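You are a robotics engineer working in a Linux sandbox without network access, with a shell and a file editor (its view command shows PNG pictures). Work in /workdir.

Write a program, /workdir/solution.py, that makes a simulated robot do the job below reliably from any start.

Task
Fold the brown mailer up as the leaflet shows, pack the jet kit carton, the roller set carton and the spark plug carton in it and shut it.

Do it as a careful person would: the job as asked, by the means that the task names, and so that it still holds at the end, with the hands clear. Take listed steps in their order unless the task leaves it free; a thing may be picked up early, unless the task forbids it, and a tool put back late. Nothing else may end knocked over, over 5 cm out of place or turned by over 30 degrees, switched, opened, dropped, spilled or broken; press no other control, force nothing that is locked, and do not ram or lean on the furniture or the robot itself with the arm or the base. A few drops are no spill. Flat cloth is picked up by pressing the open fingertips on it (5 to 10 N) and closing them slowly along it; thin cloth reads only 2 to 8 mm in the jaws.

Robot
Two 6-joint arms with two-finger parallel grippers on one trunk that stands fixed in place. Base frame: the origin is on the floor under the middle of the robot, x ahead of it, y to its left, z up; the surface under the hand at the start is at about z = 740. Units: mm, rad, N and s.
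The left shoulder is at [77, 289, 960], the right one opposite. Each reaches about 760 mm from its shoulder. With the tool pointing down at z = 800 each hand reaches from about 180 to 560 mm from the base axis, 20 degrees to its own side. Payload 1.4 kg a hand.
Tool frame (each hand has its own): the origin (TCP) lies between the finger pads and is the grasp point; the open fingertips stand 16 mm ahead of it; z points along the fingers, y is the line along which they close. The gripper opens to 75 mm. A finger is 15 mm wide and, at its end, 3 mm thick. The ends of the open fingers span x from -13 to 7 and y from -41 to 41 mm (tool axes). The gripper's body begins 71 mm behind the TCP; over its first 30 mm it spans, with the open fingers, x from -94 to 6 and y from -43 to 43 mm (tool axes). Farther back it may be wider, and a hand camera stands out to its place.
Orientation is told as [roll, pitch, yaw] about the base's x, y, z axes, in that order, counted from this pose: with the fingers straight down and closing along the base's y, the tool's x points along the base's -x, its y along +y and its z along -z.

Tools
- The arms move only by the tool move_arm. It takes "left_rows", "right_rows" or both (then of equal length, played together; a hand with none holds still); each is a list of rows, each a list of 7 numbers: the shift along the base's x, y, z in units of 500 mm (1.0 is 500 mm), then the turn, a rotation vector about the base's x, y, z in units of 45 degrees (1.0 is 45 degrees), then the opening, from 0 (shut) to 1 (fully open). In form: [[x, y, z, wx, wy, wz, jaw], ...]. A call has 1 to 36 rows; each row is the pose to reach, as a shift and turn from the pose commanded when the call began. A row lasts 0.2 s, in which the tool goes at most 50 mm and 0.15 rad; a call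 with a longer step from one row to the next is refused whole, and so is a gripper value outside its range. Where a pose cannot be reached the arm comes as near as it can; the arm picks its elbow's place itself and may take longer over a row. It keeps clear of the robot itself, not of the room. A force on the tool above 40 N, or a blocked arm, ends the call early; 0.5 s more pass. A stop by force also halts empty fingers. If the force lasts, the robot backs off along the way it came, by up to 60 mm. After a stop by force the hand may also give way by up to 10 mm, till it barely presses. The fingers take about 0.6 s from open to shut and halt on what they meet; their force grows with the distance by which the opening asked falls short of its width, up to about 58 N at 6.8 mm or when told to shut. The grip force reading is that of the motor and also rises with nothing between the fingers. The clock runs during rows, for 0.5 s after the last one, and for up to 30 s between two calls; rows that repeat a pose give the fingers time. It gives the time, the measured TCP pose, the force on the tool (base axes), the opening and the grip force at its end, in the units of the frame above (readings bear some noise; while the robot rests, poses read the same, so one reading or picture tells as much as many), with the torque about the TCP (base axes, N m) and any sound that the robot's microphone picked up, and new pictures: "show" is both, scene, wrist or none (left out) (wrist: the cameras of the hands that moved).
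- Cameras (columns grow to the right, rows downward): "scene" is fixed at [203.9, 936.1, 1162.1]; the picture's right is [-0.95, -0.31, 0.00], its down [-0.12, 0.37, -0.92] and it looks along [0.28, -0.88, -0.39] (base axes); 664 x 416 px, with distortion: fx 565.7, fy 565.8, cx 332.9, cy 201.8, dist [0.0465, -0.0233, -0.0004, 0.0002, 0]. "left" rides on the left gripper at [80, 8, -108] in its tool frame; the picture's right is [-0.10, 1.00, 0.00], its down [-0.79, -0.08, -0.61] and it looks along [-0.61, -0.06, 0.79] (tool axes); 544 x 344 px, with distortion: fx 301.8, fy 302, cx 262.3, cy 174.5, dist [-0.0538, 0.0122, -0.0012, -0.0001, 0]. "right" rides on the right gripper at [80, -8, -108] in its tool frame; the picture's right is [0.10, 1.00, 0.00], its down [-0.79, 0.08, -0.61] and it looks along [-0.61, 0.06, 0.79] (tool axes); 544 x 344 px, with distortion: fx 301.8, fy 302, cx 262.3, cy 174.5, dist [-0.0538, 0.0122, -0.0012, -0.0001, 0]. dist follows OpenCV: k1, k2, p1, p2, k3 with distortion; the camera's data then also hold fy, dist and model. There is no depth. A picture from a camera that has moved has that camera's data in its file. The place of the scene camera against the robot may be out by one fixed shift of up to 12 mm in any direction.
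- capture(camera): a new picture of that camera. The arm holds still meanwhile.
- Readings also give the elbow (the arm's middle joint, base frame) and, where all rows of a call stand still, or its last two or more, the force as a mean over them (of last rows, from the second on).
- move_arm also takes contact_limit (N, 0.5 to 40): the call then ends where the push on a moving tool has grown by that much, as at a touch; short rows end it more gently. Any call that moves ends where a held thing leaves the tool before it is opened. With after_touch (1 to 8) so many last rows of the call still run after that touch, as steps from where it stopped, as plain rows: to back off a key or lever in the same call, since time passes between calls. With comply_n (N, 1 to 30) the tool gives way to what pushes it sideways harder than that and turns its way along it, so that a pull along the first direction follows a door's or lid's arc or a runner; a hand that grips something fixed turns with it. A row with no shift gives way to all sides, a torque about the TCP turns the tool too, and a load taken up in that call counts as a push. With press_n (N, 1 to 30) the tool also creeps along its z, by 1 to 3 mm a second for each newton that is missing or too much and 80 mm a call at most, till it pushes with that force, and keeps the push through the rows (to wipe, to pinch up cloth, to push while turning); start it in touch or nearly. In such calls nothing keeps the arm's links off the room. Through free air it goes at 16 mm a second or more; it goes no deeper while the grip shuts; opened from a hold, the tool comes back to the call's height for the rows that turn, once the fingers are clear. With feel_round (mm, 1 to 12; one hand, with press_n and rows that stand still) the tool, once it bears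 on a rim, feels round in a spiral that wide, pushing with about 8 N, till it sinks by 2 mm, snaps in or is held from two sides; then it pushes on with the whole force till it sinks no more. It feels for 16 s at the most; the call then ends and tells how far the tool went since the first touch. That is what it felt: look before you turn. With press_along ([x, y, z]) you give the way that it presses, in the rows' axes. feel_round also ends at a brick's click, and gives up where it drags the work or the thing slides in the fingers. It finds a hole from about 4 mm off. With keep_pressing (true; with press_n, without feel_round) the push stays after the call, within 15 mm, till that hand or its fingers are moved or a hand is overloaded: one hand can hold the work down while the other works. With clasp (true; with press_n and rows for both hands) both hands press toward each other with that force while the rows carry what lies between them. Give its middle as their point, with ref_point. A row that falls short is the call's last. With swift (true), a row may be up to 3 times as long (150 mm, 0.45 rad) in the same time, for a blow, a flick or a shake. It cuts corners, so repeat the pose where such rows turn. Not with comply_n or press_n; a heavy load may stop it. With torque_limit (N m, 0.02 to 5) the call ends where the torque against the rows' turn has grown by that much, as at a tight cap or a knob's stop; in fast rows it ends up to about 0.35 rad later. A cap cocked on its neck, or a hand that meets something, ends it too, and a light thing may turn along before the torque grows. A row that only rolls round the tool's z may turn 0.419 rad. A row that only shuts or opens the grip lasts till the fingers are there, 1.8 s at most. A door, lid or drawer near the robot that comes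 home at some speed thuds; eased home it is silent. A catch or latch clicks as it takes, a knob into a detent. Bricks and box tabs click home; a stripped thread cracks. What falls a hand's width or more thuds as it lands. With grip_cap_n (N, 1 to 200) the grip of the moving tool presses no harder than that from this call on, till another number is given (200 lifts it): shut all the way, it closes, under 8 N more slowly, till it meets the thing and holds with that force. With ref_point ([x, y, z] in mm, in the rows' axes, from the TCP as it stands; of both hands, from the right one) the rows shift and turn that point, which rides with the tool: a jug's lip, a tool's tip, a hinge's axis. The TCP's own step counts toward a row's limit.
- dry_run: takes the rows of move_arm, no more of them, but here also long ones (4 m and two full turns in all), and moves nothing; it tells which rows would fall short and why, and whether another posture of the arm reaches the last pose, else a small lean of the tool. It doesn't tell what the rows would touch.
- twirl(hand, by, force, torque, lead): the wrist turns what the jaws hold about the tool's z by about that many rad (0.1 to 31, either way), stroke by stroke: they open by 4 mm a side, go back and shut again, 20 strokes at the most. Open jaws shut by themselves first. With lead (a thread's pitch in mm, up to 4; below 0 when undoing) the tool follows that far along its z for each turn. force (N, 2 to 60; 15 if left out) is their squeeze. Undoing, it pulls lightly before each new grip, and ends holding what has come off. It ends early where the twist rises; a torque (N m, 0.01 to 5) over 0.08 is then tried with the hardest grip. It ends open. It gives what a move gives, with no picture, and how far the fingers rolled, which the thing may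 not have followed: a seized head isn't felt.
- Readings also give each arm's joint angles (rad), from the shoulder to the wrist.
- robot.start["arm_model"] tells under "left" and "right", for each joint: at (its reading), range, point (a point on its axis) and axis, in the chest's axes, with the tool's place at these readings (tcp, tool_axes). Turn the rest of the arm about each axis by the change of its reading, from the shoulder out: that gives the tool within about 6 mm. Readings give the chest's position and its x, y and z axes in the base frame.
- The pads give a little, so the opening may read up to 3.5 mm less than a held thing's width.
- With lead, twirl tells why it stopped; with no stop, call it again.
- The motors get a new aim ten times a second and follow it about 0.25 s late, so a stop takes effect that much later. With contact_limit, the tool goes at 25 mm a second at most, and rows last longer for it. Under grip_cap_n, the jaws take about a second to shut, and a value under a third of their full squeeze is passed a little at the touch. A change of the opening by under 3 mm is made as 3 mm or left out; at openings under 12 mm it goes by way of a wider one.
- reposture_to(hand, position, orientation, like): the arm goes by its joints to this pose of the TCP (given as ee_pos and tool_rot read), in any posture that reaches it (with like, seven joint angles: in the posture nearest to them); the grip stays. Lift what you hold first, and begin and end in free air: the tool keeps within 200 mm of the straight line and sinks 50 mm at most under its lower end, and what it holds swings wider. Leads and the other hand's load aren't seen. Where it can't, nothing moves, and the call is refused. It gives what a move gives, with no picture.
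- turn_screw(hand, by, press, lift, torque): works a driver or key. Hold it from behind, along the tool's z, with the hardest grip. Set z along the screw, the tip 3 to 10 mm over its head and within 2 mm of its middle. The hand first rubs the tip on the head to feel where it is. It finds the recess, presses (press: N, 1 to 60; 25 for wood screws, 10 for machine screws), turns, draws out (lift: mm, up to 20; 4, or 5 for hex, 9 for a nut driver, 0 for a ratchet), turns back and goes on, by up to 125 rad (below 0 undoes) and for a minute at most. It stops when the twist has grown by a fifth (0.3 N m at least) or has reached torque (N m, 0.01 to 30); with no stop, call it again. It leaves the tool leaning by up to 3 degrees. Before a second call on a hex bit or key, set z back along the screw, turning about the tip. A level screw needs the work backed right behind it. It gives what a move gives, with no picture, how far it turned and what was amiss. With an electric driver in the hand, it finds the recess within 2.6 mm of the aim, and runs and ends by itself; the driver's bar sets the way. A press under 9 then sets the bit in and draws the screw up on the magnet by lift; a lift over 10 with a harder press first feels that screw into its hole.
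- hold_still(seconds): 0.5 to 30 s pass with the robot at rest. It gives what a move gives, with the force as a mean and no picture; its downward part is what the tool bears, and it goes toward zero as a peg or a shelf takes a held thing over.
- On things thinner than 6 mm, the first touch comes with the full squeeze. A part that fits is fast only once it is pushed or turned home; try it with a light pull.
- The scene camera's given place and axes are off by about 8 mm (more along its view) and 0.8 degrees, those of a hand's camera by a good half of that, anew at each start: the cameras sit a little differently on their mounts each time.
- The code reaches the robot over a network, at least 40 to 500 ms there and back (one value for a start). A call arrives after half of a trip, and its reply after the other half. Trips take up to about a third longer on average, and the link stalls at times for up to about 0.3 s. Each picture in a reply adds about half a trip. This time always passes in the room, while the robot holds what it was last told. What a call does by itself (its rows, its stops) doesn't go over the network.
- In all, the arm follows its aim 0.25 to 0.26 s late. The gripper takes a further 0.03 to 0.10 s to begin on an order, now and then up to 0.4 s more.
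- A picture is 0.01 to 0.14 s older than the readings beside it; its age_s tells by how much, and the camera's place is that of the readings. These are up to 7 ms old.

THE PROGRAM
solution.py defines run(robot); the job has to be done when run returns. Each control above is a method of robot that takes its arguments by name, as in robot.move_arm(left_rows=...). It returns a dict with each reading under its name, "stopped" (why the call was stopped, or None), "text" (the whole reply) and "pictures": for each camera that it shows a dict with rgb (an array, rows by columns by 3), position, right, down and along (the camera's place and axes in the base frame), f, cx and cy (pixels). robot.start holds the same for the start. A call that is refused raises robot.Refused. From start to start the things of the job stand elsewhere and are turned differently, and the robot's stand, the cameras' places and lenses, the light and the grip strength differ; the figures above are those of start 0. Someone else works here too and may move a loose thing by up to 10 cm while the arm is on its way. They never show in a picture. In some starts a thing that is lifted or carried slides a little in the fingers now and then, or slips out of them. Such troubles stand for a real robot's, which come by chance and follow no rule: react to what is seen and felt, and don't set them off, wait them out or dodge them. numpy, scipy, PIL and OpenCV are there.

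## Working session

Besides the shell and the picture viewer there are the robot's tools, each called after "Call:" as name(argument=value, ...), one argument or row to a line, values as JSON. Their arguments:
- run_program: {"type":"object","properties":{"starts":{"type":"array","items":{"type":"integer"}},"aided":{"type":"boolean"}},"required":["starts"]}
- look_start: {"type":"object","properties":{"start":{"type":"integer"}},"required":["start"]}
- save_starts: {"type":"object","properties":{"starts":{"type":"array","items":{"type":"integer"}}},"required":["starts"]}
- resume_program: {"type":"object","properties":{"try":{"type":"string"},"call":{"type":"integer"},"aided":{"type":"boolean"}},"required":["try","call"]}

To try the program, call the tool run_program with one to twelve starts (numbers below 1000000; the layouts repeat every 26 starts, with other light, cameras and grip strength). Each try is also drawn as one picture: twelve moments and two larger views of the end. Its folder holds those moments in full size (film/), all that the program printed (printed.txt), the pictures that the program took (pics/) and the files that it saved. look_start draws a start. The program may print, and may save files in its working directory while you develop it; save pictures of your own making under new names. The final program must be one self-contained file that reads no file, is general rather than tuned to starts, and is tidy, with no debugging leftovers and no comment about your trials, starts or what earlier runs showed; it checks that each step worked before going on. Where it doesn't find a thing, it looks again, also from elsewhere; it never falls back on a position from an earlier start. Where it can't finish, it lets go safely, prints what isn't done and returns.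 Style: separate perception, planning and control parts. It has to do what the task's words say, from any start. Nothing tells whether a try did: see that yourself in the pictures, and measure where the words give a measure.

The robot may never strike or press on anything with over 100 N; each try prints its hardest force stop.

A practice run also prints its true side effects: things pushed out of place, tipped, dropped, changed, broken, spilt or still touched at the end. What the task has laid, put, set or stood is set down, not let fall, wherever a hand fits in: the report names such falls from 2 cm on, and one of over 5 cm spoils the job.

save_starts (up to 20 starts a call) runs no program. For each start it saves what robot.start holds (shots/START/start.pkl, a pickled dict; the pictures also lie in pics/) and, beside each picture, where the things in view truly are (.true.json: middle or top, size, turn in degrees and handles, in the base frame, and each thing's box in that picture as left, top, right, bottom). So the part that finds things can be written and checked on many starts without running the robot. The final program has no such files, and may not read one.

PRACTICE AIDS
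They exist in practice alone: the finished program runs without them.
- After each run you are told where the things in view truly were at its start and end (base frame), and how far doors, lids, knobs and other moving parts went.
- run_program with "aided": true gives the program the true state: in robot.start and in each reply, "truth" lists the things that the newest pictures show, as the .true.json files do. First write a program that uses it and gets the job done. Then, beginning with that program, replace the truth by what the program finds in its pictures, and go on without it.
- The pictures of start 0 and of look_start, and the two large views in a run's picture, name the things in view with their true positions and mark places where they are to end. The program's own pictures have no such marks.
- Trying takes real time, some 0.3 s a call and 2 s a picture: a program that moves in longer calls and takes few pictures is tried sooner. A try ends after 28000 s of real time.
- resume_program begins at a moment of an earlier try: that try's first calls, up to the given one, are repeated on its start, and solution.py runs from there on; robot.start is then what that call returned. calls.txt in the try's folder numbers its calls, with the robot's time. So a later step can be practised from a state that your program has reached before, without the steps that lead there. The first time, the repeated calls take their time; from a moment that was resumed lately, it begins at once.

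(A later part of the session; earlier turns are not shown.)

```bash
cd /workdir && cat dev.py cal.py
```

```text
import numpy as np, pickle, cv2, os
from scipy.spatial.transform import Rotation as Rot
np.set_printoptions(precision=2,suppress=True,linewidth=200)
R0=np.diag([-1.,1,-1])
def rv(v): return Rot.from_rotvec(np.asarray(v,float)).as_matrix()
def lg(R): return Rot.from_matrix(R).as_rotvec()
def Rx(d): return rv([np.radians(d),0,0])
def Ry(d): return rv([0,np.radians(d),0])
def Rz(d): return rv([0,0,np.radians(d)])
def tool(rpy): return Rot.from_euler('xyz',rpy).as_matrix()@R0
def unit(v):
    v=np.asarray(v,float); return v/np.linalg.norm(v)
J=[0,1,3,4,5,6]
class Kin:
    def __init__(s,start,h):
        m=start['arm_model'][h]; c=np.array(start['chest position']); A=np.array(start['chest axes'])
        s.at=np.array(m['at'])[J]; s.rng=np.array(m['range'])[J]
        s.pt=np.array(m['point'])[J]@A+c; s.ax=np.array(m['axis'])[J]@A
        s.ax/=np.linalg.norm(s.ax,axis=1)[:,None]
        s.tcp=np.array(m['tcp'])@A+c; s.R=Rot.from_matrix((np.array(m['tool_axes'])@A).T).as_matrix()
        s.K=[np.array([[0,-a[2],a[1]],[a[2],0,-a[0]],[-a[1],a[0],0]]) for a in s.ax]
        s.K2=[k@k for k in s.K]
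    def fk(s,q):
        R=np.eye(3);t=np.zeros(3);P=np.zeros((6,3));A=np.zeros((6,3))
        for i in range(6):
            P[i]=R@s.pt[i]+t;A[i]=R@s.ax[i];d=q[i]-s.at[i]
            r=np.eye(3)+np.sin(d)*s.K[i]+(1-np.cos(d))*s.K2[i]
            R=R@r;t=P[i]-R@s.pt[i]
        return R@s.tcp+t,R@s.R,P,A
    def jac(s,q):
        p,R,P,A=s.fk(q); return np.vstack([np.cross(A,p-P).T,A.T])
    def ik(s,p,R,q=None,n=60):
        q=(s.at if q is None else q).copy()
        for _ in range(n):
            pp,RR,P,A=s.fk(q); e=np.r_[p-pp,200*lg(R@RR.T)]
            if np.abs(e).max()<.05: break
            Jm=np.vstack([np.cross(A,pp-P).T,200*A.T])
            dq=np.linalg.solve(Jm.T@Jm+100*np.eye(6),Jm.T@e); dq*=min(1,.4/np.abs(dq).max())
            q=np.clip(q+dq,s.rng[:,0],s.rng[:,1])
        return q,np.linalg.norm(e)
def pose(r,h): return np.array(r[h+'_ee_pos'],float),tool(r[h+'_tool_rot'])
def joints(r,h): return np.array(r[h+'_joint angles'])[J]
class Bot:
    def __init__(s,robot):
        s.robot=robot; s.r=robot.start; s.log=[]
        s.cmd={h:list(pose(s.r,h)) for h in('left','right')}
        s.jaw={h:min(1,s.r[h+'_opening']/75) for h in('left','right')}
    def rows(s,h,wps,step,rstep):
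        p,R=s.cmd[h]; out=[]; j=s.jaw[h]
        for w in wps:
            P=np.array(w[0],float) if w[0] is not None else p; Q=w[1] if len(w)>1 and w[1] is not None else R; jj=w[2] if len(w)>2 else j
            d=lg(Q@R.T); n=max(1,int(np.ceil(max(np.linalg.norm(P-p)/step,np.linalg.norm(d)/rstep))))
            for k in range(1,n+1): out.append((p+(P-p)*k/n,rv(d*k/n)@R,jj))
            p,R,j=P,Q,jj
        return out
    def go(s,left=None,right=None,step=40,rstep=.13,**kw):
        T={h:s.rows(h,w,step,rstep) for h,w in(('left',left),('right',right)) if w}
        n=max(len(t) for t in T.values())
        for h in T: T[h]+= [T[h][-1]]*(n-len(T[h]))
        for a in range(0,n,36):
            args={}
            for h,t in T.items():
                p,R=s.cmd[h]
                args[h+'_rows']=[[*map(float,(P-p)/500),*map(float,lg(Q@R.T)/(np.pi/4)),float(j)] for P,Q,j in t[a:a+36]]
            k=dict(kw)
            if a+36<n: k.pop('show',None)
            s.r=s.robot.move_arm(**args,**k); s.log.append(s.r)
            for h,t in T.items():
                P,Q,j=t[a:a+36][-1]; s.jaw[h]=j
                s.cmd[h]=[P,Q] if not (s.r['stopped'] or 'press_n' in kw) else list(pose(s.r,h))
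            s.r['cmd']={h:(c[0].copy(),c[1].copy()) for h,c in s.cmd.items()}
            if s.r['stopped']: break
        return s.r
    def pr(s,h,tag=''):
        p,R=pose(s.r,h); c=s.cmd[h]
        print(f"{tag} t{s.r['time']:.1f} {h[0]} p",p,'p-cmd',p-c[0],'dR',np.degrees(lg(R@c[1].T)),'F',np.array(s.r[h+'_ft_force']),'o',s.r[h+'_opening'],s.r['stopped'] or '')
    def save(s,name): pickle.dump([s.robot.start]+s.log,open(name,'wb'))
def camR(c):
    return Rot.from_matrix(np.array([c['right'],c['down'],c['along']]).T).as_matrix()
def proj(P,c,p=None,R=None):
    if p is None: p,R=c['position'],camR(c)
    d=(P-p)@R; z=d[...,2]; x=d[...,0]/z;y=d[...,1]/z
    k1,k2,p1,p2,k3=c['dist'];r=x*x+y*y;s=1+k1*r+k2*r*r
    return np.stack([(x*s+2*p1*x*y+p2*(r+2*x*x))*c['f']+c['cx'],(y*s+p1*(r+2*y*y)+2*p2*x*y)*c['fy']+c['cy']],-1),z,r
def Kmat(c): return np.array([[c['f'],0,c['cx']],[0,c['fy'],c['cy']],[0,0,1]])
def rect(c,p,R,s=1.,box=(340,-150,280,-280),z=3):
    X,Y=np.meshgrid(np.arange(box[0],box[1],-s),np.arange(box[2],box[3],-s),indexing='ij')
    uv,zz,r=proj(np.dstack([X,Y,np.full_like(X,z)]),c,p,R)
    im=cv2.remap(c['rgb'][:,:,::-1].copy(),uv[...,0].astype('f4'),uv[...,1].astype('f4'),cv2.INTER_CUBIC); im[(zz<0)|(r>2.5)]=0
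    return im
def jpath(k,q0,q1,step=.1):
    n=max(1,int(np.ceil(np.abs(q1-q0).max()/step)))
    return [k.fk(q0+(q1-q0)*i/n)[:2] for i in range(1,n+1)]
def margin(k,q): return np.minimum(q-k.rng[:,0],k.rng[:,1]-q).min()
SH={'left':np.array([60,300,960.]),'right':np.array([60,-300,960.])}
from vis import *
from scipy.optimize import least_squares
def solve(start,D,b):
    K={h:Kin(start,h) for h in SH}; M={}
    for h in SH:

        ms=[(s['pose'][1].T@(s['cam'][0]-s['pose'][0]),s['pose'][1].T@s['cam'][1]) for s in D[h]]
        M[h]=(np.mean([m[0] for m in ms],0),Rot.from_matrix([m[1] for m in ms]).mean().as_matrix())
        for s in D[h]: s['L']=np.linalg.cholesky(np.linalg.inv(np.linalg.inv(s['info'])*4+np.diag([.7**2]*3+[.003**2]*3))).T
    def f(x):
        B=Rz(b[2]+x[0]); o=np.array([b[0]+x[1],b[1]+x[2],740+x[3]]); r=[]
        for h,y in zip(SH,(x[4:16],x[16:28])):
            for s in D[h]:
                p,R,_,_=K[h].fk(s['q']+np.radians(y[6:])); cp=p+R@(M[h][0]+y[:3]); cR=R@rv(np.radians(y[3:6]))@M[h][1]
                r+=list(s['L']@np.r_[B.T@(cp-o)-s['p'],lg(B.T@cR@s['R'].T)])
        return np.r_[r,x/np.r_[.3,.5,.5,.3,([4]*3+[.5]*3+[1.5]*3+[3]*3)*2]]
    x=least_squares(f,np.zeros(28)).x
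    return {h:dict(off=np.radians(y[6:]),cp=M[h][0]+y[:3],cR=rv(np.radians(y[3:6]))@M[h][1]) for h,y in zip(SH,(x[4:16],x[16:28]))}
KP=np.array([80,80,80,10,10,10.])
class TBot(Bot):
    """poses are true fingertip poses"""
    TIP=np.array([0,0,16.])
    def __init__(s,robot,n):
        super().__init__(robot)
        s.C,st=pickle.load(open(f'/workdir/tmp/cal{n}.pkl','rb')); s.K={h:Kin(st,h) for h in SH}
        s.tip={h:s.TIP.copy() for h in SH}; s.F={h:np.zeros(3) for h in SH}; s.q={h:joints(s.r,h) for h in SH}; s.goal={h:s.true(h) for h in SH}
        s.T={}; s.see()
    def see(s):
        for t in s.r.get('truth',[]): s.T[t['name'].replace('brown mailer ','')]=t
        if 'truth' in s.r and any(t['name']=='brown mailer' for t in s.r['truth']):
            b=blankpose(s.r['truth']); s.b=b; s.B=Rz(b[2]); s.o=np.array([b[0],b[1],740])
    def ang(s,tag=''):
        print(tag,np.round(s.b,1),s.T['brown mailer']['centre'][2],s.T['brown mailer']['tilt'],' '.join(f"{''.join(w[0] for w in t['name'].split()[2:])}={t['now']:.0f}" for t in s.r.get('truth',[]) if 'now' in t and abs(t['now'])>.6))
    def true(s,h,r=None):
        p,R,_,_=s.K[h].fk(joints(r or s.r,h)+s.C[h]['off']); return p+R@s.tip[h],R
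    def cam(s,h,r=None):
        p,R,_,_=s.K[h].fk(joints(r or s.r,h)+s.C[h]['off']); return p+R@s.C[h]['cp'],R@s.C[h]['cR']
    def use(s,h,x=0,y=0,z=16):
        t=np.array([x,y,z],float); p,R=s.goal[h]; s.goal[h]=(p+R@(t-s.tip[h]),R); s.tip[h]=t
    def W(s,p): return s.o+s.B@np.array(p,float)
    def loc(s,p): return s.B.T@(p-s.o)
    def conv(s,h,wps,step,rstep):
        out=[]; F=s.F[h]; p,R=s.goal[h]; q=s.q[h]+s.C[h]['off']; j=s.jaw[h]; k=s.K[h]
        for w in wps:
            P=np.array(w[0],float) if w[0] is not None else p; Q=w[1] if len(w)>1 and w[1] is not None else R; j=w[2] if len(w)>2 else j
            G=np.array(w[3],float) if len(w)>3 else np.zeros(3)
            d=lg(Q@R.T); n=max(1,int(np.ceil(max(np.linalg.norm(P-p)/step,np.linalg.norm(d)/rstep,np.linalg.norm(G-F)/3))))
            for i in range(1,n+1):
                r=rv(d*i/n)@R; x=p+(P-p)*i/n; q,e=k.ik(x-r@s.tip[h],r,q)
                _,_,PP,A=k.fk(q); dq=np.cross(A,x-PP)@(F+(G-F)*i/n)/1000/KP
                qq=np.clip(q-s.C[h]['off']+dq,k.rng[:,0]+.02,k.rng[:,1]-.02)
                if e>3 or np.abs(qq-q+s.C[h]['off']-dq).max()>.01: s.ni=getattr(s,'ni',0)+1; s.ni%5==1 and s.ni<25 and print('IK!',h,P,round(e,1),q)
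                out.append((*k.fk(qq)[:2],j))
            p,R,F=P,Q,G
        s.goal[h]=(p,R); s.q[h]=qq; s.F[h]=F
        return out
    def mv(s,left=None,right=None,step=35,rstep=.12,**kw):
        a={h:s.conv(h,w,step,rstep) for h,w in(('left',left),('right',right)) if w}
        s.go(**a,step=49,rstep=.149,**kw); s.see()
        for l in s.r['text'].split('\n'):
            if not l.startswith(('left_','right_','chest','time','left joints','right joints')): s.nw=getattr(s,'nw',0)+1; s.nw<12 and print('  >',l[:200])
        if s.r['stopped'] or 'press_n' in kw or 'out of reach' in s.r['text']:
            for h in (SH if s.r['stopped'] else a): s.F[h]=np.zeros(3); s.q[h]=joints(s.r,h); s.goal[h]=s.true(h); s.cmd[h]=list(pose(s.r,h))
        return s.r
    def fine(s,h,n=2,w=(1,1,1),**kw):
        """remove the servo's standing error; shifts the command bookkeeping"""
        for _ in range(n):
            p,R=s.true(h); e=(s.goal[h][0]-p)*w; d=lg(s.goal[h][1]@R.T)
            if np.linalg.norm(e)<.8: break
            c=s.cmd[h]; s.cmd[h]=[c[0]-e,rv(-d)@c[1]]; s.go(**{h:[(c[0],c[1])]},**kw)
    def show(s,h,tag=''):
        p,R=s.true(h); print(f"{tag} {h[0]}",s.loc(p),'err',s.B.T@(p-s.goal[h][0]),'F',s.B.T@s.r[h+'_ft_force'],'o',s.r[h+'_opening'])
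def ori(yaw,du=0,dv=0): return rv(np.radians([-dv,du,0]))@Rz(yaw)@R0
if __name__=='__main__':
    for run,D in pickle.load(open('tmp/cal.pkl','rb')).items():
        C=solve(D['start'],D,D['b']); print(C); pickle.dump((C,D['start']),open(f"tmp/cal{run.split('start')[1]}.pkl",'wb'))
        for h in SH: print(np.array([np.r_[s['pose'][0]-s['cmd'][0],np.degrees(lg(s['pose'][1]@s['cmd'][1].T))] for s in D[h]])[:7].round(1).tolist())
```

```bash
cd /workdir && cat x.py steps.py
```

```text
"""dev experiment layer"""
from geo import *
Z=np.array([0,0,1.])
class X(TBot):
    def __init__(s,robot,n,resume=None):
        super().__init__(robot,n); s.A={}; s.states=[]; s.worst=99
        if resume:
            S=pickle.load(open(f'/workdir/runs/{resume}/state.pkl','rb'))
            st=[x for x in S if abs(x['time']-s.r['time'])<.6]
            st=min(st,key=lambda x:abs(x['time']-s.r['time']))
            for k in('cmd','jaw','tip','F','q','goal','T','b','B','o'): setattr(s,k,st[k])
        s.see()
    def see(s):
        super().see()
        s.A={''.join(w[0] for w in n.split()):t['now'] for n,t in s.T.items() if 'now' in t}
    def mv(s,*a,**k):
        import copy
        r=super().mv(*a,**k)
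        s.states.append(copy.deepcopy(dict(time=s.r['time'],**{k:getattr(s,k) for k in('cmd','jaw','tip','F','q','goal','T','b','B','o')})))
        g=handgap(s.K,{h:joints(s.r,h)+s.C[h]['off'] for h in SH},{h:75*s.jaw[h] for h in SH})
        if g<(8 if type(s.robot).__name__=='Mock' else 0): print('  GAP! hands',round(g),'call',len(s.states))
        return r
    def wait(s,t,**k):
        for _ in range(int(np.ceil(t/7))): s.go(left=[(None,)]*int(min(t,7)*5),**k)
        s.mv(left=[(None,None,s.jaw['left'],s.F['left'])])
    def done(s): s.save('log.pkl'); pickle.dump(s.states,open('state.pkl','wb'))
    def an(s,*n): return ' '.join(f"{k}{s.A.get(k,np.nan):.0f}" for k in n)
    def pose_(s): return np.round(s.b,1).tolist()+[s.T['brown mailer']['tilt']]
    def wp(s,p,R,jaw,F=(0,0,0)): return (s.W(p),s.B@R,jaw,s.B@np.array(F,float))
    def clr(s,h,lim=6):
        p,R=s.true(h); p=p-R@s.tip[h]; return clearance(s.loc(p),s.B.T@R,s.r[h+'_opening'],s.A,h,lim)
def flapR(er,yaw,lean,pitch=0):
    """rear leans outward (er) by lean, and toward the camera side by pitch"""
    er=np.array([*er[:2],0.]); return rv(np.cross(Z,er)*np.radians(lean))@Rz(yaw)@R0@Ry(-pitch)
def onarc(O,er,r,a,back=0):
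    er=np.array([*er[:2],0.]); a=np.radians(a); d=er*np.cos(a)+Z*np.sin(a); n=-er*np.sin(a)+Z*np.cos(a)
    return np.array([*O[:2],1.5])+r*d-back*n,d,n
class Side:
    """steps written for the right side (worker = right hand), mirrored for s=+1"""
    def __init__(s,b,sg):
        s.b=b; s.M=np.diag([1.,-sg,1]); s.w,s.h=('right','left') if sg<0 else('left','right'); s.c=s.w[0]; s.freeze()
    def freeze(s): s.B,s.o=s.b.B,s.b.o
    def cv(s,W): return W and [(s.o+s.B@s.M@np.array(w[0],float),s.B@s.M@w[1]@s.M,w[2],s.B@s.M@np.array(w[3] if len(w)>3 else(0,0,0),float)) for w in W]
    def mv(s,w=None,h=None,**k): return s.b.mv(**{s.w:s.cv(w),s.h:s.cv(h)},**k)
    def use(s,who,x=0,y=0,z=16): s.b.use(getattr(s,who),*(s.M@[x,y,z]))
    def at(s,who='w'): return s.M@s.B.T@(s.b.true(getattr(s,who))[0]-s.o)
    def rep(s,t,*n,who='w'):
        b=s.b; h=getattr(s,who); Q=s.M@s.B.T; f=lambda x:','.join('%.0f'%y for y in x)
        print(t,b.an(*[x.replace('*',s.c) for x in n]),'@',f(b.pose_()),'F',f(Q@b.r[h+'_ft_force']),'e',f(Q@(b.true(h)[0]-b.goal[h][0])),*[f'{k[0]}:{n}{d[0]}/{d[1]}' for k in SH for n,d in b.clr(k,3).items() if d[1]>22 and b.pose_()[3]<3])
def fake(b,x,y,yaw):
    if type(b.robot).__name__!='Mock': return
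    for t in b.r['truth']:
        t.pop('pivot',0)
        if t['name']=='brown mailer': t['centre']=[x,y,741]; t[[k for k in t if k in('yaw','turn','turned')][0]]=yaw-90
    b.see()
def jmv(S,who,w):
    b=S.b; h=getattr(S,who); p,R,j,_=S.cv([w])[0]; k=b.K[h]; off=b.C[h]['off']; best=None
    for roll in(0,1.5,-1.5):
        q=k.at.copy(); q[5]=roll; q,e=k.ik(p-R@b.tip[h],R,q)
        if best is None or e<best[1]: best=(q,e)
    if best[1]>2: print('IK! jmv',best)
    b.mv(**{h:[(x+Q@b.tip[h],Q,j) for x,Q in jpath(k,b.q[h]+off,best[0],.09)]})
def sweep(S,path,n=2,cap=6,rep=None,I=None):
    I=np.zeros(3) if I is None else I
    for i in range(0,len(path),n):
        P=path[i:i+n]
        for k in range(3):
            S.mv(w=[(*w[:3],np.array(w[3])+I) for w in (P if k==0 else P[-1:])],step=8)
            e=P[-1][0]-S.at(); I=I+.15*e; I*=min(1,cap/np.linalg.norm(I))
            if np.linalg.norm(e)<5: break
        if rep and (i//n)%3==2: S.rep(I.round(1),*rep)
    return I
from x import *
def front_wall(b,sg=-1):
    S=Side(b,sg); S.use('w',0,37.5); S.use('h')
    v=-60; H=ori(-25,0,38); hu,hv=92,v+50; HP=(hu,hv,2); N=-20; er=(-1,0); ro=lambda l:flapR(er,90,l)
    S.mv(h=[((hu,hv+40,70),H,0)],w=[((-130,-150,110),ori(45),1)])
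    S.mv(h=[((hu,hv,8),H,0)],w=[((-141,v-40,60),ro(4),1),((-141,v,60),ro(4),1)])
    S.mv(h=[(HP,H,0),(HP,H,0,(0,0,N))],step=8)
    for lean,co,deep,top,push in((3.5,-.4,0,23,6),(15,.25,7,44,4.5)):
        R=ro(lean)
        S.mv(w=[((-143,v,30),R,1),((-141,v,9),R,1)]); S.mv(w=[((-139,v,-1),R,1,(0,0,-6))],step=8)
        def w(a,f=1):
            p,d,n=onarc((61.5,v),er,191,a+deep*.3,2.5); t=a+min(a/2,7); return(p-deep*Z,ro(lean+co*t),1,f*push*np.array([np.cos(np.radians(t)),0,-np.sin(np.radians(t))]))
        S.mv(h=[(HP,H,0,(3-push,0,N))],w=[((-131,v,-1),R,1,(push,0,-6))]*2+[w(0)]*3,step=4)
        S.mv(w=[w(a) for a in np.arange(0,top+.1,1.)],step=4); S.rep('lift','bw','fw'); b.wait(4)
        low=max(top*.3,4); x=w(low,0)
        S.mv(w=[w(a) for a in np.arange(top,top*.65,-2)]+[x,(x[0]+[-22,0,0],R,1)],step=8); S.mv(h=[(HP,H,0,(0,0,N))]); S.rep('rest','bw','fw')
    R=ro(25)
    S.mv(h=[(HP,H,0),((hu,hv,45),H,0)],w=[((-140,v,30),R,1),((-125,v,6),R,1),((-110,v,4),R,1),((-110,v,-1),R,1,(1,0,-4))],step=10); S.rep('free','bw')
    H=ori(-20,5,34); hu,hv=28,20; HP=(hu,hv,2)
    S.mv(h=[((hu,hv,45),H,0),((hu,hv,20),H,0)]); S.mv(h=[(HP,H,0),(HP,H,0,(0,0,-22))],step=4); S.rep('pressed','bw','fw')
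    def w(a,jaw,f=1):
        lean=np.interp(a,[110,130],[25,20]); R=ro(lean); p,d,n=onarc((-61.5,v),er,72,a,1.5)
        return(p+17*(R[:,2] if a<90-lean else -d),R,jaw,f*(4*n-d*np.interp(a,[30,70],[3,0])))
    S.mv(w=[w(a,1) for a in np.arange(25,91,5)],step=8); R=ro(18)
    S.mv(w=[((-130,v,45),R,1),((-130,v,80),R,1)],step=15); S.use('w',0,-3)
    S.mv(w=[((-125,v,80),R,0)]*2+[((-120,v,40),R,0)],step=15); S.rep('half','fw')
    S.mv(w=[w(a,0) for a in np.arange(55,151,5)],step=8); p,R,_,n=w(148,0,.25)
    S.mv(w=[(p,R,0,16*unit(n-Z))]*3); b.wait(7); S.rep('over','fw','rfe')
    S.mv(w=[w(a,0,0) for a in(140,120,100,70)]+[((-90,v,110),R,0)],step=10); S.mv(h=[(HP,H,0)]); S.rep('rest','fw','rfe','bw')
    S.mv(h=[((hu,hv,30),H,0),((hu,hv+50,110),H,0)])
def front_ear(b,sg,top=152):
    S=Side(b,sg); S.use('w'); S.use('h')
    def g(a,jaw,r=50,F=(0,0,0)):
        p,d,n=onarc((-61.5,62),(-1,0),r,a); return(p+[0,(r-50)*.4,0],Ry(a-90)@ori(-90,0,22),jaw,F)
    def w(e,z=35,f=0,back=4.5):
        t=np.radians(e); d=np.array([np.sin(t),-np.cos(t),0]); n=np.array([np.cos(t),np.sin(t),0])
        return (np.array([-63,-100,z])+43*d-back*n,flapR(-n,max(e-90,-70),18),0,f*n)
    S.mv(w=[((-60,-170,120),ori(0),0)],h=[g(87,.5,115)])
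    S.mv(w=[w(0,95,0,30),w(0,35,0,30)],h=[g(87,.5)],step=20)
    S.mv(h=[g(87,0)]*4+[g(83,0,50,(0,0,-4))],step=8); S.rep('grip','fw',who='h'); print(b.r[S.h+'_opening'])
    for a,c in((0,45),(45,90),(90,120),(120,top)):
        S.mv(w=[w(e,35,1.5) for e in np.linspace(a,c,6)],step=8); S.rep(c,'fw','*fe')
    b.wait(7); S.rep('held','fw','*fe')
    S.mv(w=[w(e) for e in np.linspace(top,60,8)],step=10); S.mv(w=[w(60,100)],h=[g(92,0)]); S.rep('rest','fw','*fe')
    S.mv(h=[g(90,.5)]*3+[g(90,.5,115)],step=20); S.rep('free','fw')
def back_ear(b,sg,top=158,bw=15):
    S=Side(b,sg); S.use('w',0,-37.5); S.use('h')
    H=ori(-30,0,36); hu,hv=-15,45; HP=(hu,hv,2); er=(0,-1); u=103; O=(u,-100)
    ro=lambda lean:Ry(-14)@flapR(er,0,lean); R=ro(30); up=Z*(u-61.5)*np.tan(np.radians(bw))
    S.mv(h=[((hu+15,hv,120),H,0),((hu+8,hv,30),H,0)],w=[((u-60,-190,130),R,1),((u,-172,12),R,1)])
    S.mv(h=[(HP,H,0),(HP,H,0,(0,0,-18))],step=6); S.mv(w=[((u,-166,0),R,1,(0,0,-4))],step=6)
    S.mv(w=[((u,-152,0),R,1,(0,3.5,-3))]*2,step=4); S.rep('under','*be','bw')
    def w(a,f=1):
        lean=np.interp(a,[0,60,90,150],[30,40,40,20]); R=ro(lean); p,d,n=onarc(O,er,56,a,1.5); deep=np.interp(a,[0,50],[6,13])
        p=p+deep*(R[:,2] if a<90-lean else -d)
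        return(p+up*np.interp(a,[90,150],[1.2,.5]),R,1,f*(1.5*n-d*np.interp(a,[20,60],[3.5,0])))
    for a,c in((0,25),(25,50),(50,90),(90,120),(120,top)):
        S.mv(w=[w(e) for e in np.linspace(a,c,6)],step=8); S.rep(c,'*be','bw')
    b.wait(7); S.rep('held','*be')
    p=w(70)[0]; S.mv(w=[w(e,0) for e in np.linspace(top,70,8)]+[(p+[-20,-15,60],ro(30),1)],step=10); S.mv(h=[(HP,H,0)]); S.rep('rest','*be','bw')
    S.mv(h=[((hu,hv,30),H,0),((hu,hv+10,110),H,0)])
def eargrip(a,pitch,jaw,out=0,F=(0,0,0),up=0,r=46,s=28):
    t=np.radians(a); R=ori(0,-pitch,0)
    return(np.array([61.5+r*np.cos(t)-s*np.sin(t),-100,up+1.5+r*np.sin(t)+s*np.cos(t)])-out*R[:,2],R,jaw,F)
def roll_poses(u=-8):
    ro=lambda lean,pitch:flapR((0,-1),0,lean,pitch)
    def rise(a):
        p,d,n=onarc((u,-103.3),(0,-1),np.interp(a,[0,50],[138,128]),a,np.interp(a,[0,50],[0,4]))
        return(p,ro(50,np.interp(a,[0,30],[10,25])),0,n*np.interp(a,[0,15],[0,1]))
    def over(f):
        t=np.radians(f); n=np.array([0,np.cos(t),-np.sin(t)])
        p=np.array([u,-101.5,75])+50*np.array([0,np.sin(t),np.cos(t)])-n*np.interp(f,[0,90,135],[5,2,0])
        R=ro(np.interp(f,[0,30,90,135],[50,50,30,0]),25); gap=np.interp(f,[0,30,60,90,135],[0,45,68,64,40])
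        return(p-R[:,1]*gap/2,R,gap/75,n*np.interp(f,[90,135],[2,0]))
    return rise,over,lambda z,jaw:((u,-100,z),ro(0,25),jaw)
def roll(S,q=0):
    rise,over,_=roll_poses(); N=('*ow','*wt','*iw','fw','bw'); R=flapR((0,-1),0,0,25); b=S.b
    S.mv(w=[rise(x) for x in np.linspace(0,90,19)]+[over(x) for x in np.linspace(0,135,19)],step=12); S.rep('over',*N)
    pinch=lambda z,gap:((-8,-104.8+max(gap,10)/2,z),R,gap/75)
    S.mv(w=[pinch(30,36),pinch(10,36)],step=6); S.rep('deep',*N)
    S.mv(w=[pinch(10,30),(pinch(10,14)[0],R,28/75)]); S.mv(w=[(pinch(10,14)[0],R,0)]*2); S.rep('shut',*N)
    S.mv(w=[((-8,-100,14),R,.4)]*3+[((-30,-100,120),R,.4)]); S.rep('open',*N)
def frontgrip(S,on):
    g=lambda jaw,r=50,F=(0,0,0):((-61.5-r*.035,62+(r-50)*.4,r),ori(-90,0,22),jaw,F)
    if on: S.mv(h=[g(.5,125)]); S.mv(h=[g(.5)],step=20); S.mv(h=[g(0)]*4+[g(0,50,(0,0,-12))])
    else: S.mv(h=[g(0)]+[g(.5)]*4+[g(.5,125)],step=20)
def wing(S,gap1=13,uh=65.5,z=120):
    def w(e,gap=None):
        t=np.radians(e); d=np.array([-np.sin(t),-np.cos(t),0]); m=np.array([np.cos(t),-np.sin(t),0])
        R=Rz(np.interp(e,[0,60],[15,0]))@ori(-90,0,-42); P=np.array([uh-np.interp(e,[0,15,70,110],[0,10,10,0]),-92.3,z])+np.interp(e,[90,135],[46,38])*d+m*np.interp(e,[45,90],[6,2])
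        gap=gap or np.interp(e,[0,90,135],[20,65,40])
        return(P+R[:,1]*gap/2,R,gap/75,-m*np.interp(e,[40,100,135],[3.5,2.5,1]))
    p,R,j,_=w(0); N=('*lw','l','bw')
    S.mv(w=[((-10,-190,130),R,j),(p+[18,-50,0],R,j),(p+[18,0,0],R,j)])
    for a,c in((0,45),(45,90),(90,135)): S.mv(w=[w(e) for e in np.linspace(a,c,7)],step=8); S.rep(c,*N)
    R=ori(-90,0,-42); pin=lambda g,out=0,F=(0,0,0):(np.array([uh+1.5-min(g,30)/2,-55,z])-out*R[:,2],R,g/75,F)
    S.mv(w=[pin(g) for g in np.linspace(36,gap1,7)]); S.rep('pinch',*N); print(S.b.r[S.w+'_opening'],S.b.r[S.w+'_grip_force'])
    return pin
def unwing(S,pin):
    S.mv(w=[pin(g) for g in(20,30,45,60,75)]); p,R,j,_=pin(75); S.mv(w=[(p+[0,-75,10],R,j),(p+[-40,-130,80],R,j)],step=20); S.rep('rest','*lw','l','tf')
def straddle(l,t,gap,lean,f=0,r=45,v=-35,back=2,uh=64):
    dr=lambda a:np.array([-np.sin(np.radians(a)),0,np.cos(np.radians(a))])
    n=dr(l+t+90); P=np.array([uh,v,74.7])+119.5*dr(l)+r*dr(l+t)-back*n; R=Ry(lean)@ori(90,0,-30)
    return(P-R[:,1]*gap/2,R,gap/75,f*n)
def tuckgrip(l,t,jaw,out=0,f=0,uh=61.5):
    dr=lambda a:np.array([-np.sin(np.radians(a)),0,np.cos(np.radians(a))])
    R=Ry(-(l+t))@ori(90,0,-45); P=np.array([uh,-52,74.7])+119.5*dr(l)+30*dr(l+t)
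    return(P-out*R[:,2],R,jaw,-f*dr(l+90))
```

```bash
cd /workdir && cat geo.py vis.py tmp/close_exp.py mock.py film.py
```

```text
"""dev: hand and blank models, distances, drawing"""
from cal import *
from scipy.spatial import ConvexHull
def box(x,y,z): return np.array([(a,b,c) for a in x for b in y for c in z],float)
SEC=[(0,-6,3),(16,-20,6),(28,-31,10),(46,-50,16),(66,-76,26),(80,-94,27)]
def handparts(gap,h='left'):
    """convex pieces in the tool frame, origin TCP"""
    P=[]
    for s in(1,-1):
        for (d0,x0,t0),(d1,x1,t1) in zip(SEC,SEC[1:]):
            P.append(np.vstack([box((x0,6),(s*gap/2,s*(gap/2+t0)),(16-d0,)),box((x1,6),(s*gap/2,s*(gap/2+t1)),(16-d1,))]))
    P.append(box((-94,6),(-43,43),(-64,-101)))
    P.append(box((-78,-10),(-34,34),(-101,-215)))
    cy=8 if h=='left' else -8
    P.append(box((-10,85),(cy-6,cy+6),(-117,-128)))
    P.append(box((72,102),(cy-14,cy+14),(-105,-136)))
    return P
def wire(P):
    H=ConvexHull(P); E={}
    for s,eq in zip(H.simplices,H.equations):
        for a,b in((0,1),(1,2),(0,2)): E.setdefault(tuple(sorted((s[a],s[b]))),[]).append(eq)
    return [P[list(k)] for k,v in E.items() if abs(v[0][:3]@v[1][:3])<.999]

def sym(h): h=np.array(h,float); return np.vstack([h,h[::-1]*[1,-1]])
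def flipv(p,s): return np.array(p,float)*[1,s]
EAR=np.array([(65,100),(132,100),(129.8,131.8),(116,156.8),(68.4,156.8),(65,151.7)])
PAN={'base':(None,None,None,sym([(-61.5,103.3),(61.5,103.3)])),
 'fw':('base',(-61.5,0),(-1,0),sym([(-133.7,100),(-61.5,100)])),
 'bw':('base',(61.5,0),(1,0),sym([(61.5,100),(134.7,100)])),
 'l':('bw',(134.7,0),(1,0),sym([(134.7,92.3),(254.2,92.3)])),
 'tf':('l',(254.2,0),(1,0),sym([(254.2,87.5),(301.3,87.2),(314,80),(320.5,66.9)]))}
for c,s in(('l',1),('r',-1)):
    PAN[c+'fe']=('fw',(0,s*100),(0,s),EAR*[-1,s]); PAN[c+'be']=('bw',(0,s*100),(0,s),EAR*[1,s])
    PAN[c+'ow']=('base',(0,s*103.3),(0,s),flipv([(-63,103.3),(63,103.3),(63,176.3),(-63,176.3)],s))
    PAN[c+'wt']=(c+'ow',(0,s*176.3),(0,s),flipv([(-59,176.3),(59,176.3),(59,183.1),(-59,183.1)],s))
    PAN[c+'iw']=(c+'wt',(0,s*183.1),(0,s),flipv([(-59,183.1),(59,183.1),(55.9,253.5),(-55.9,253.5)],s))
    PAN[c+'lw']=('l',(0,s*92.3),(0,s),flipv([(137.5,92.3),(246.7,92.3),(224.5,155.5),(186.8,155.5),(169,143.3),(154,129.7),(143.1,115.4)],s))
def frames(A):
    T={}
    for n,(par,o,d,_) in PAN.items():
        if par is None: T[n]=(np.eye(3),np.zeros(3)); continue
        o=np.array([*o,1.5]); r=rv(np.cross([*d,0],[0,0,1])*np.radians(A.get(n,0))); R,t=T[par]; T[n]=(R@r,t+R@(o-r@o))
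    return T
EQ={n:ConvexHull(v[3]).equations for n,v in PAN.items()}
_S={}
def handpts(gap,h):
    k=(round(gap),h)
    if k not in _S:
        out=[]
        for P in handparts(gap,h):
            for a,b in wire(P): out+=list(np.linspace(a,b,int(np.linalg.norm(a-b)/2.5)+2))
            H=ConvexHull(P); rg=np.random.default_rng(0)
            for t in H.simplices:
                a,b,c=P[t]; n=int(np.linalg.norm(np.cross(b-a,c-a))/60); w=rg.dirichlet([1,1,1],n); out+=list(w@P[t])
        _S[k]=np.array(out)
    return _S[k]
def clearance(p,R,gap,A,h='left',lim=15):
    """p = TCP in the blank frame; returns panels nearer than lim, with the distance of the nearest hand point behind the tip"""
    L=handpts(gap,h); X=L@R.T+p; out={}
    i=X[:,2].argmin()
    if X[i,2]<lim: out['table']=(round(X[i,2]),round(16-L[i,2]))
    for n,(Q,t) in frames(A).items():
        x=(X-t)@Q; d2=np.maximum((x[:,:2]@EQ[n][:,:2].T+EQ[n][:,2]).max(1),0); d=np.hypot(d2,x[:,2]-1.5)-1.5; i=d.argmin()
        if d[i]<lim: out[n]=(round(d[i]),round(16-L[i,2]))
    return out
def armballs(k,q):
    p,R,P,A=k.fk(q); out=[]
    for a,b,r in((P[1],P[2],42),(P[2],P[3],40),(P[3],P[5]-R[:,2]*40,42)):
        out+=[(*x,r) for x in np.linspace(a,b,10)]
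    return np.array(out)
def handgap(K,q,gap):
    from scipy.spatial import cKDTree
    X={};Bl={}
    for h in SH:
        p,R,_,_=K[h].fk(q[h]); X[h]=handpts(gap[h],h)[::4]@R.T+p; Bl[h]=armballs(K[h],q[h])
    d=cKDTree(X['left']).query(X['right'])[0].min()
    for a,b in(('left','right'),('right','left')):
        d=min(d,(cKDTree(X[a]).query(Bl[b][:,:3])[0]-Bl[b][:,3]).min())
    a,b=Bl['left'],Bl['right']
    return min(d,(np.linalg.norm(a[:,None,:3]-b[None,:,:3],axis=2)-a[:,None,3]-b[None,:,3]).min())
from dev import *
from scipy.ndimage import map_coordinates
def arc(c,r,a0,a1,n): return [(c[0]+r*np.cos(a),c[1]+r*np.sin(a)) for a in np.radians(np.linspace(a0,a1,n))]
HALF=arc((-133.7,0),10.3,0,90,5)+[(-133.7,100),(-132,100),(-129.8,131.8),(-116,156.8),(-68.4,156.8),(-65,151.7),(-62.5,152),(-63,176.3),(-59,176.3),(-55.9,253),(-44,253.2),(-43,255.3),(-21,255.3),(-20,253.1),(20,253.1),(21,255.3),(43,255.3),(44,253.2),(55.9,253),(59,176.3),(63,176.3),(62.5,152),(65,151.7),(68.4,156.8),(116,156.8),(129.8,131.8),(132,100),(137.5,100),(143.1,115.4),(154,129.7),(169,143.3),(186.8,155.5),(224.5,155.5),(246.7,94),(254,92),(254,87.7),(301.3,87.2),(311.1,83.1),(317.7,76.3),(320.5,66.9),(320.5,0)]
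def outline(H=None):
    H=np.array(HALF if H is None else H); return np.vstack([H,H[-2:0:-1]*[1,-1]])
SLOTS=[np.array([(a*32-12.5,b*96.5-2),(a*32-12.5,b*96.5+2),(a*32+12.5,b*96.5+2),(a*32+12.5,b*96.5-2)])[::-1] for a in(1,-1) for b in(1,-1)]
def samples(poly,step=4,margin=2):
    P=[];N=[];I=[]
    for i,(a,b) in enumerate(zip(poly,np.roll(poly,-1,0))):
        L=np.linalg.norm(b-a)
        if L<2*margin+1: continue
        t=(b-a)/L; s=np.linspace(margin,L-margin,max(2,int(L/step)))
        P+=list(a+s[:,None]*t);N+=[(-t[1],t[0])]*len(s);I+=[(i,x/L) for x in s]
    return np.array(P),np.array(N),np.array(I)
def brown(c):
    im=c['rgb'].astype('f4'); return im[...,0]-im[...,2]
def brownmask(c):
    im=cv2.GaussianBlur(c['rgb'].astype('f4'),(0,0),1.2)+8
    return (im[...,0]/im[...,2]>1.28)&(im[...,0]/im[...,1]>1.07)
def coarse(c,s=4.):
    X,Y=np.meshgrid(np.arange(-200,1100,s),np.arange(-800,800,s),indexing='ij')
    uv,z,r=proj(np.dstack([X,Y,np.full_like(X,743)]),c)
    im=cv2.GaussianBlur(c['rgb'].astype('f4'),(0,0),1.2)
    m=brownmask(c); sc=np.where(m,1.,np.where(im.max(2)<75,0,-1.)).astype('f4')
    g=cv2.remap(sc,uv[...,0].astype('f4'),uv[...,1].astype('f4'),cv2.INTER_LINEAR); g[(z<0)|(r>2)]=0
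    best=(-1e9,)
    n=int(360/s)
    for a in np.arange(-100,100,3):
        o=outline()@Rz(a)[:2,:2].T
        t=np.zeros((2*n+1,2*n+1),'u1'); cv2.fillPoly(t,[np.round(o[:,::-1]/s+n).astype('i4')],1)
        t=2*t.astype('f4')-cv2.dilate(t,np.ones((11,11)))
        res=cv2.matchTemplate(g,t,cv2.TM_CCORR); _,mx,_,loc=cv2.minMaxLoc(res)
        if mx>best[0]: best=(mx,-200+(loc[1]+n)*s,-800+(loc[0]+n)*s,a)
    return best
def edges(c,p,R,P,N,reach,F=None):
    F=cv2.GaussianBlur(brown(c),(0,0),.7) if F is None else F
    P3=np.c_[P,np.full(len(P),3.)]; T=np.c_[N[:,1],-N[:,0],0*N[:,0]]
    uv,z,r=proj(P3,c,p,R); t=proj(P3+T,c,p,R)[0]-uv; n=np.c_[t[:,1],-t[:,0]]; n/=np.linalg.norm(n,axis=1)[:,None]
    o=proj(P3+np.c_[N,0*N[:,0]],c,p,R)[0]-uv; n*=np.sign((o*n).sum(1))[:,None]
    h,w=F.shape; ok=(z>20)&(r<2)&(uv[:,0]>4)&(uv[:,0]<w-5)&(uv[:,1]>4)&(uv[:,1]<h-5)
    s=np.arange(-reach-1.5,reach+1.51,.5); Q=uv[:,None]+s[None,:,None]*n[:,None]
    pr=map_coordinates(F,[Q[...,1],Q[...,0]],order=1,mode='nearest')
    g=pr[:,:-4]-pr[:,4:]; k=np.clip(g.argmax(1),1,g.shape[1]-2); i=np.arange(len(k))
    a,b,d=g[i,k-1],g[i,k],g[i,k+1]; off=s[k+2]+.5*np.clip(.5*(a-d)/np.minimum(a-2*b+d,-1e-3),-1,1)
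    ok&=(b>12)&(b>=a)&(b>=d)
    E=uv+off[:,None]*n
    out=E+4*n; lum=map_coordinates(cv2.GaussianBlur(c['rgb'][...,1].astype('f4'),(0,0),1),[out[:,1],out[:,0]],order=1,mode='nearest')
    return ok,E,n,P3,lum,(b*np.linalg.norm(t,axis=1))
def fitcam(c,p,R,H=None,reaches=(25,18,12,8,5,3,2),prior=(30,.15)):
    P,N,I=samples(outline(H)); p0,Q0=p.copy(),R.copy(); F=cv2.GaussianBlur(brown(c),(0,0),.7)
    for reach in reaches:
        ok,E,n,P3,lum,_=edges(c,p,R,P,N,reach,F)
        if ok.sum()<20: return p,R,dict(n=0,rms=9)
        E,n,P3=E[ok],n[ok],P3[ok]
        f=lambda x:((proj(P3,c,p+x[:3],rv(x[3:])@R)[0]-E)*n).sum(1)
        for it in range(4):
            e=f(np.zeros(6)); D=np.diag([1e-2]*3+[1e-4]*3); Jm=np.array([(f(d)-e)/d.sum() for d in D]).T
            sc=max(.35,reach/5); w=1/(1+(e/sc)**2)**2/sc**2/4
            W=np.diag([1/prior[0]**2]*3+[1/prior[1]**2]*3)
            A=Jm.T@(w[:,None]*Jm); x=-np.linalg.solve(A+W,Jm.T@(w*e)+W@np.r_[p-p0,lg(R@Q0.T)])
            p=p+x[:3];R=rv(x[3:])@R
    good=np.abs(e)<1
    return p,R,dict(n=int(good.sum()),tot=int(ok.sum()),rms=float(np.sqrt(np.mean(e[good]**2))),info=A,I=I[ok][good],E=E[good],nrm=n[good],P=P3[good],e=e[good])
def findcam(c,b=None):
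    if b is None: b=coarse(c)[1:]
    B=Rz(b[2]); o=np.array([b[0],b[1],740])
    return fitcam(c,B.T@(c['position']-o),B.T@camR(c))
def draw(c,p,R,polys,k=2):
    im=cv2.resize(c['rgb'][:,:,::-1],None,fx=k,fy=k,interpolation=cv2.INTER_CUBIC)
    for o in polys:
        if o.shape[1]==2: o=np.c_[o,np.full(len(o),3.)]
        o=np.vstack([np.linspace(a,b,8) for a,b in zip(o,np.roll(o,-1,0))]); uv,z,r=proj(o,c,p,R); g=(z>10)&(r<2)
        uv=((uv+.5)*k-.5)*16
        for i in range(len(o)-1):
            if g[i] and g[i+1]: cv2.line(im,tuple(uv[i].astype(int)),tuple(uv[i+1].astype(int)),(0,0,255),1,cv2.LINE_AA,4)
    return im
def truth(i):
    T={}
    for c in ['scene','left','right']:
        for t in json.load(open(f'/workdir/shots/{i}/pics/000_{c}.true.json'))['things']: T[t['name']]=t
    return T
import json
def blankpose(things):
    m=[t for t in things if t['name']=='brown mailer'][0]; c=np.array(m['centre'][:2]); a=m['yaw']+90
    num=0
    for t in things:
        if 'pivot' in t and ('outer' in t['name']): 
            d=np.array(t['pivot'][:2])-c; num+=(d[1]-1j*d[0])*(1 if 'left' in t['name'] else -1)
    if num: a=(a+np.degrees(np.angle(num)))/2
    return c[0],c[1],a
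import sys; sys.path.insert(0,'/workdir')
from steps import *
def run(robot):
    b=X(robot,6,'051_start6'); T=Side(b,-1); N=('l','tf','llw','rlw','fw','bw')
    dr=lambda a:np.array([-np.sin(np.radians(a)),0,np.cos(np.radians(a))]); O=np.array([62,-25,74.7])
    def st(l,t,r=40):
        lean=min(-3,90-l-t/2); R=Ry(lean)@ori(90,0,-30); n=dr(l+t+90); P=O+119.5*dr(l)+r*dr(l+t)-2*n; m=dr(l+90)
        gap=np.clip(((P-O)@m+1.5)/(R[:,1]@m)+np.interp(l,[30,60],[25,2]),0,75); Ft=4*np.clip((t-59)/42,0,1); Fl=max(0,(170-Ft*(r+119.5*np.cos(np.radians(t))))/85)*(l>10)
        return(P-R[:,1]*gap/2,R,gap/75,Ft*n+Fl*m)
    p,R,j,_=st(-2,59)
    T.mv(w=[(p+[-50,-110,20],None or Ry(-30)@ori(90,0,-35),.7),(p+[0,-70,40],R,.85),(p+[0,0,30],R,.85)])
    P=np.array([(-2,59),(12,85),(30,100),(48,112),(62,112),(72,106)])
    I=sweep(T,[st(*x) for a,c in zip(P,P[1:]) for x in np.linspace(a,c,7)[1:]],rep=N)
    p,R,j,_=st(72,106); A=p-R[:,1]*j*37.5; s=np.linalg.norm(A-O)
    def top(l,gap,F): Q=Ry(-12)@ori(90,0,-30); return(O+s*dr(l)+Q[:,1]*gap/2,Q,gap/75,F*dr(l+90))
    sweep(T,[top(l,62,2.5) for l in np.linspace(72,88,6)],1,rep=N)
    for F in(4,8): T.mv(w=[top(90,65,F)]*2,step=6); T.rep(F,*N)
    b.wait(6); p,Q,j,_=top(90,65,0); T.mv(w=[(p,Q,j),(p+[-20,-40,110],Q,j)],step=10); T.rep('free',*N); b.wait(20); T.rep('later',*N)
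    b.done()
"""kinematics-only stand-in: python3 mock.py RUN [CALL]"""
import sys,copy
from dev import *
class Mock:
    class Refused(Exception): pass
    def __init__(s,start,first):
        s.start=start; s.r=dict(start); s.K={h:Kin(first,h) for h in SH}; s.c={h:pose(start,h) for h in SH}; s.n=0
    def move_arm(s,left_rows=None,right_rows=None,**kw):
        r=dict(s.r); r['text']=''; r['stopped']=None; s.n+=1
        for h,rows in(('left',left_rows),('right',right_rows)):
            if not rows: continue
            assert 1<=len(rows)<=36
            p0,Q0=s.c[h]; q=joints(r,h); pp,RR=p0,Q0
            for w in rows:
                p=p0+500*np.array(w[:3]); R=rv(np.array(w[3:6])*np.pi/4)@Q0
                assert np.linalg.norm(p-pp)<=50 and np.linalg.norm(lg(R@RR.T))<=.15 and 0<=w[6]<=1
                q,e=s.K[h].ik(p,R,q); pp,RR=p,R
                if e>3: r['text']+=f'{h} MOCK out of reach {e:.0f} {q}\n'
            s.c[h]=(p,R); r[h+'_ee_pos']=p; r[h+'_tool_rot']=Rot.from_matrix(R@R0).as_euler('xyz')
            r[h+'_joint angles']=np.insert(q,2,0); r[h+'_opening']=75*w[6]
        r['time']+=.5+.2*len(left_rows or right_rows); s.r=r; return r
    def capture(s,camera): return s.r
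    def hold_still(s,seconds): return s.r
if __name__=='__main__':
    import runpy,io,contextlib
    L=pickle.load(open(f'runs/{sys.argv[1]}/log.pkl','rb')); N=len(open(f'runs/{sys.argv[1]}/calls.txt').read().strip().split('\n')); st=L[int(sys.argv[2])-N-1 if len(sys.argv)>2 else 0]
    first=L[0] if 'arm_model' in L[0] else pickle.load(open(f"shots/{sys.argv[1].split('start')[1]}/start.pkl",'rb'))
    m=Mock(st,first); f=io.StringIO(); os.chdir('tmp')
    with contextlib.redirect_stdout(f): runpy.run_path('../solution.py')['run'](m)
    print('\n'.join([l for l in f.getvalue().split('\n') if 'IK!' in l or 'GAP!' in l or 'MOCK' in l][:10])); print('mock ok',m.n,'calls')
import sys,glob,cv2,numpy as np,pickle
# film.py RUN [idx,...] [crop x0,y0,x1,y1] [scale] : montage of film frames;  RUN:cam for program pictures
run=sys.argv[1]
if ':' in run:
    run,cam=run.split(':'); fs=sorted(sum([glob.glob(f'runs/{run}/pics/*_{c}.png') for c in cam.split(',')],[]))
else: fs=sorted(glob.glob(f'runs/{run}/film/*.png'))
idx=[int(i) for i in sys.argv[2].split(',')] if len(sys.argv)>2 and sys.argv[2]!='all' else range(len(fs))
ims=[]
for i in idx:
    im=cv2.imread(fs[i])
    if len(sys.argv)>3 and sys.argv[3]!='-':
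        a=list(map(int,sys.argv[3].split(','))); im=im[a[1]:a[3],a[0]:a[2]]
    k=float(sys.argv[4]) if len(sys.argv)>4 else 1
    im=cv2.resize(im,None,fx=k,fy=k,interpolation=cv2.INTER_CUBIC if k>1 else cv2.INTER_AREA)
    if ims: im=cv2.resize(im,ims[0].shape[1::-1])
    cv2.putText(im,fs[i].split('/')[-1][:-4],(3,14),0,.5,(0,0,255),1); ims.append(im)
n=max(1,min(len(ims),1700//ims[0].shape[1]))
while len(ims)%n: ims.append(0*ims[0])
cv2.imwrite('tmp/a.png',np.vstack([np.hstack(ims[i:i+n]) for i in range(0,len(ims),n)]))
```

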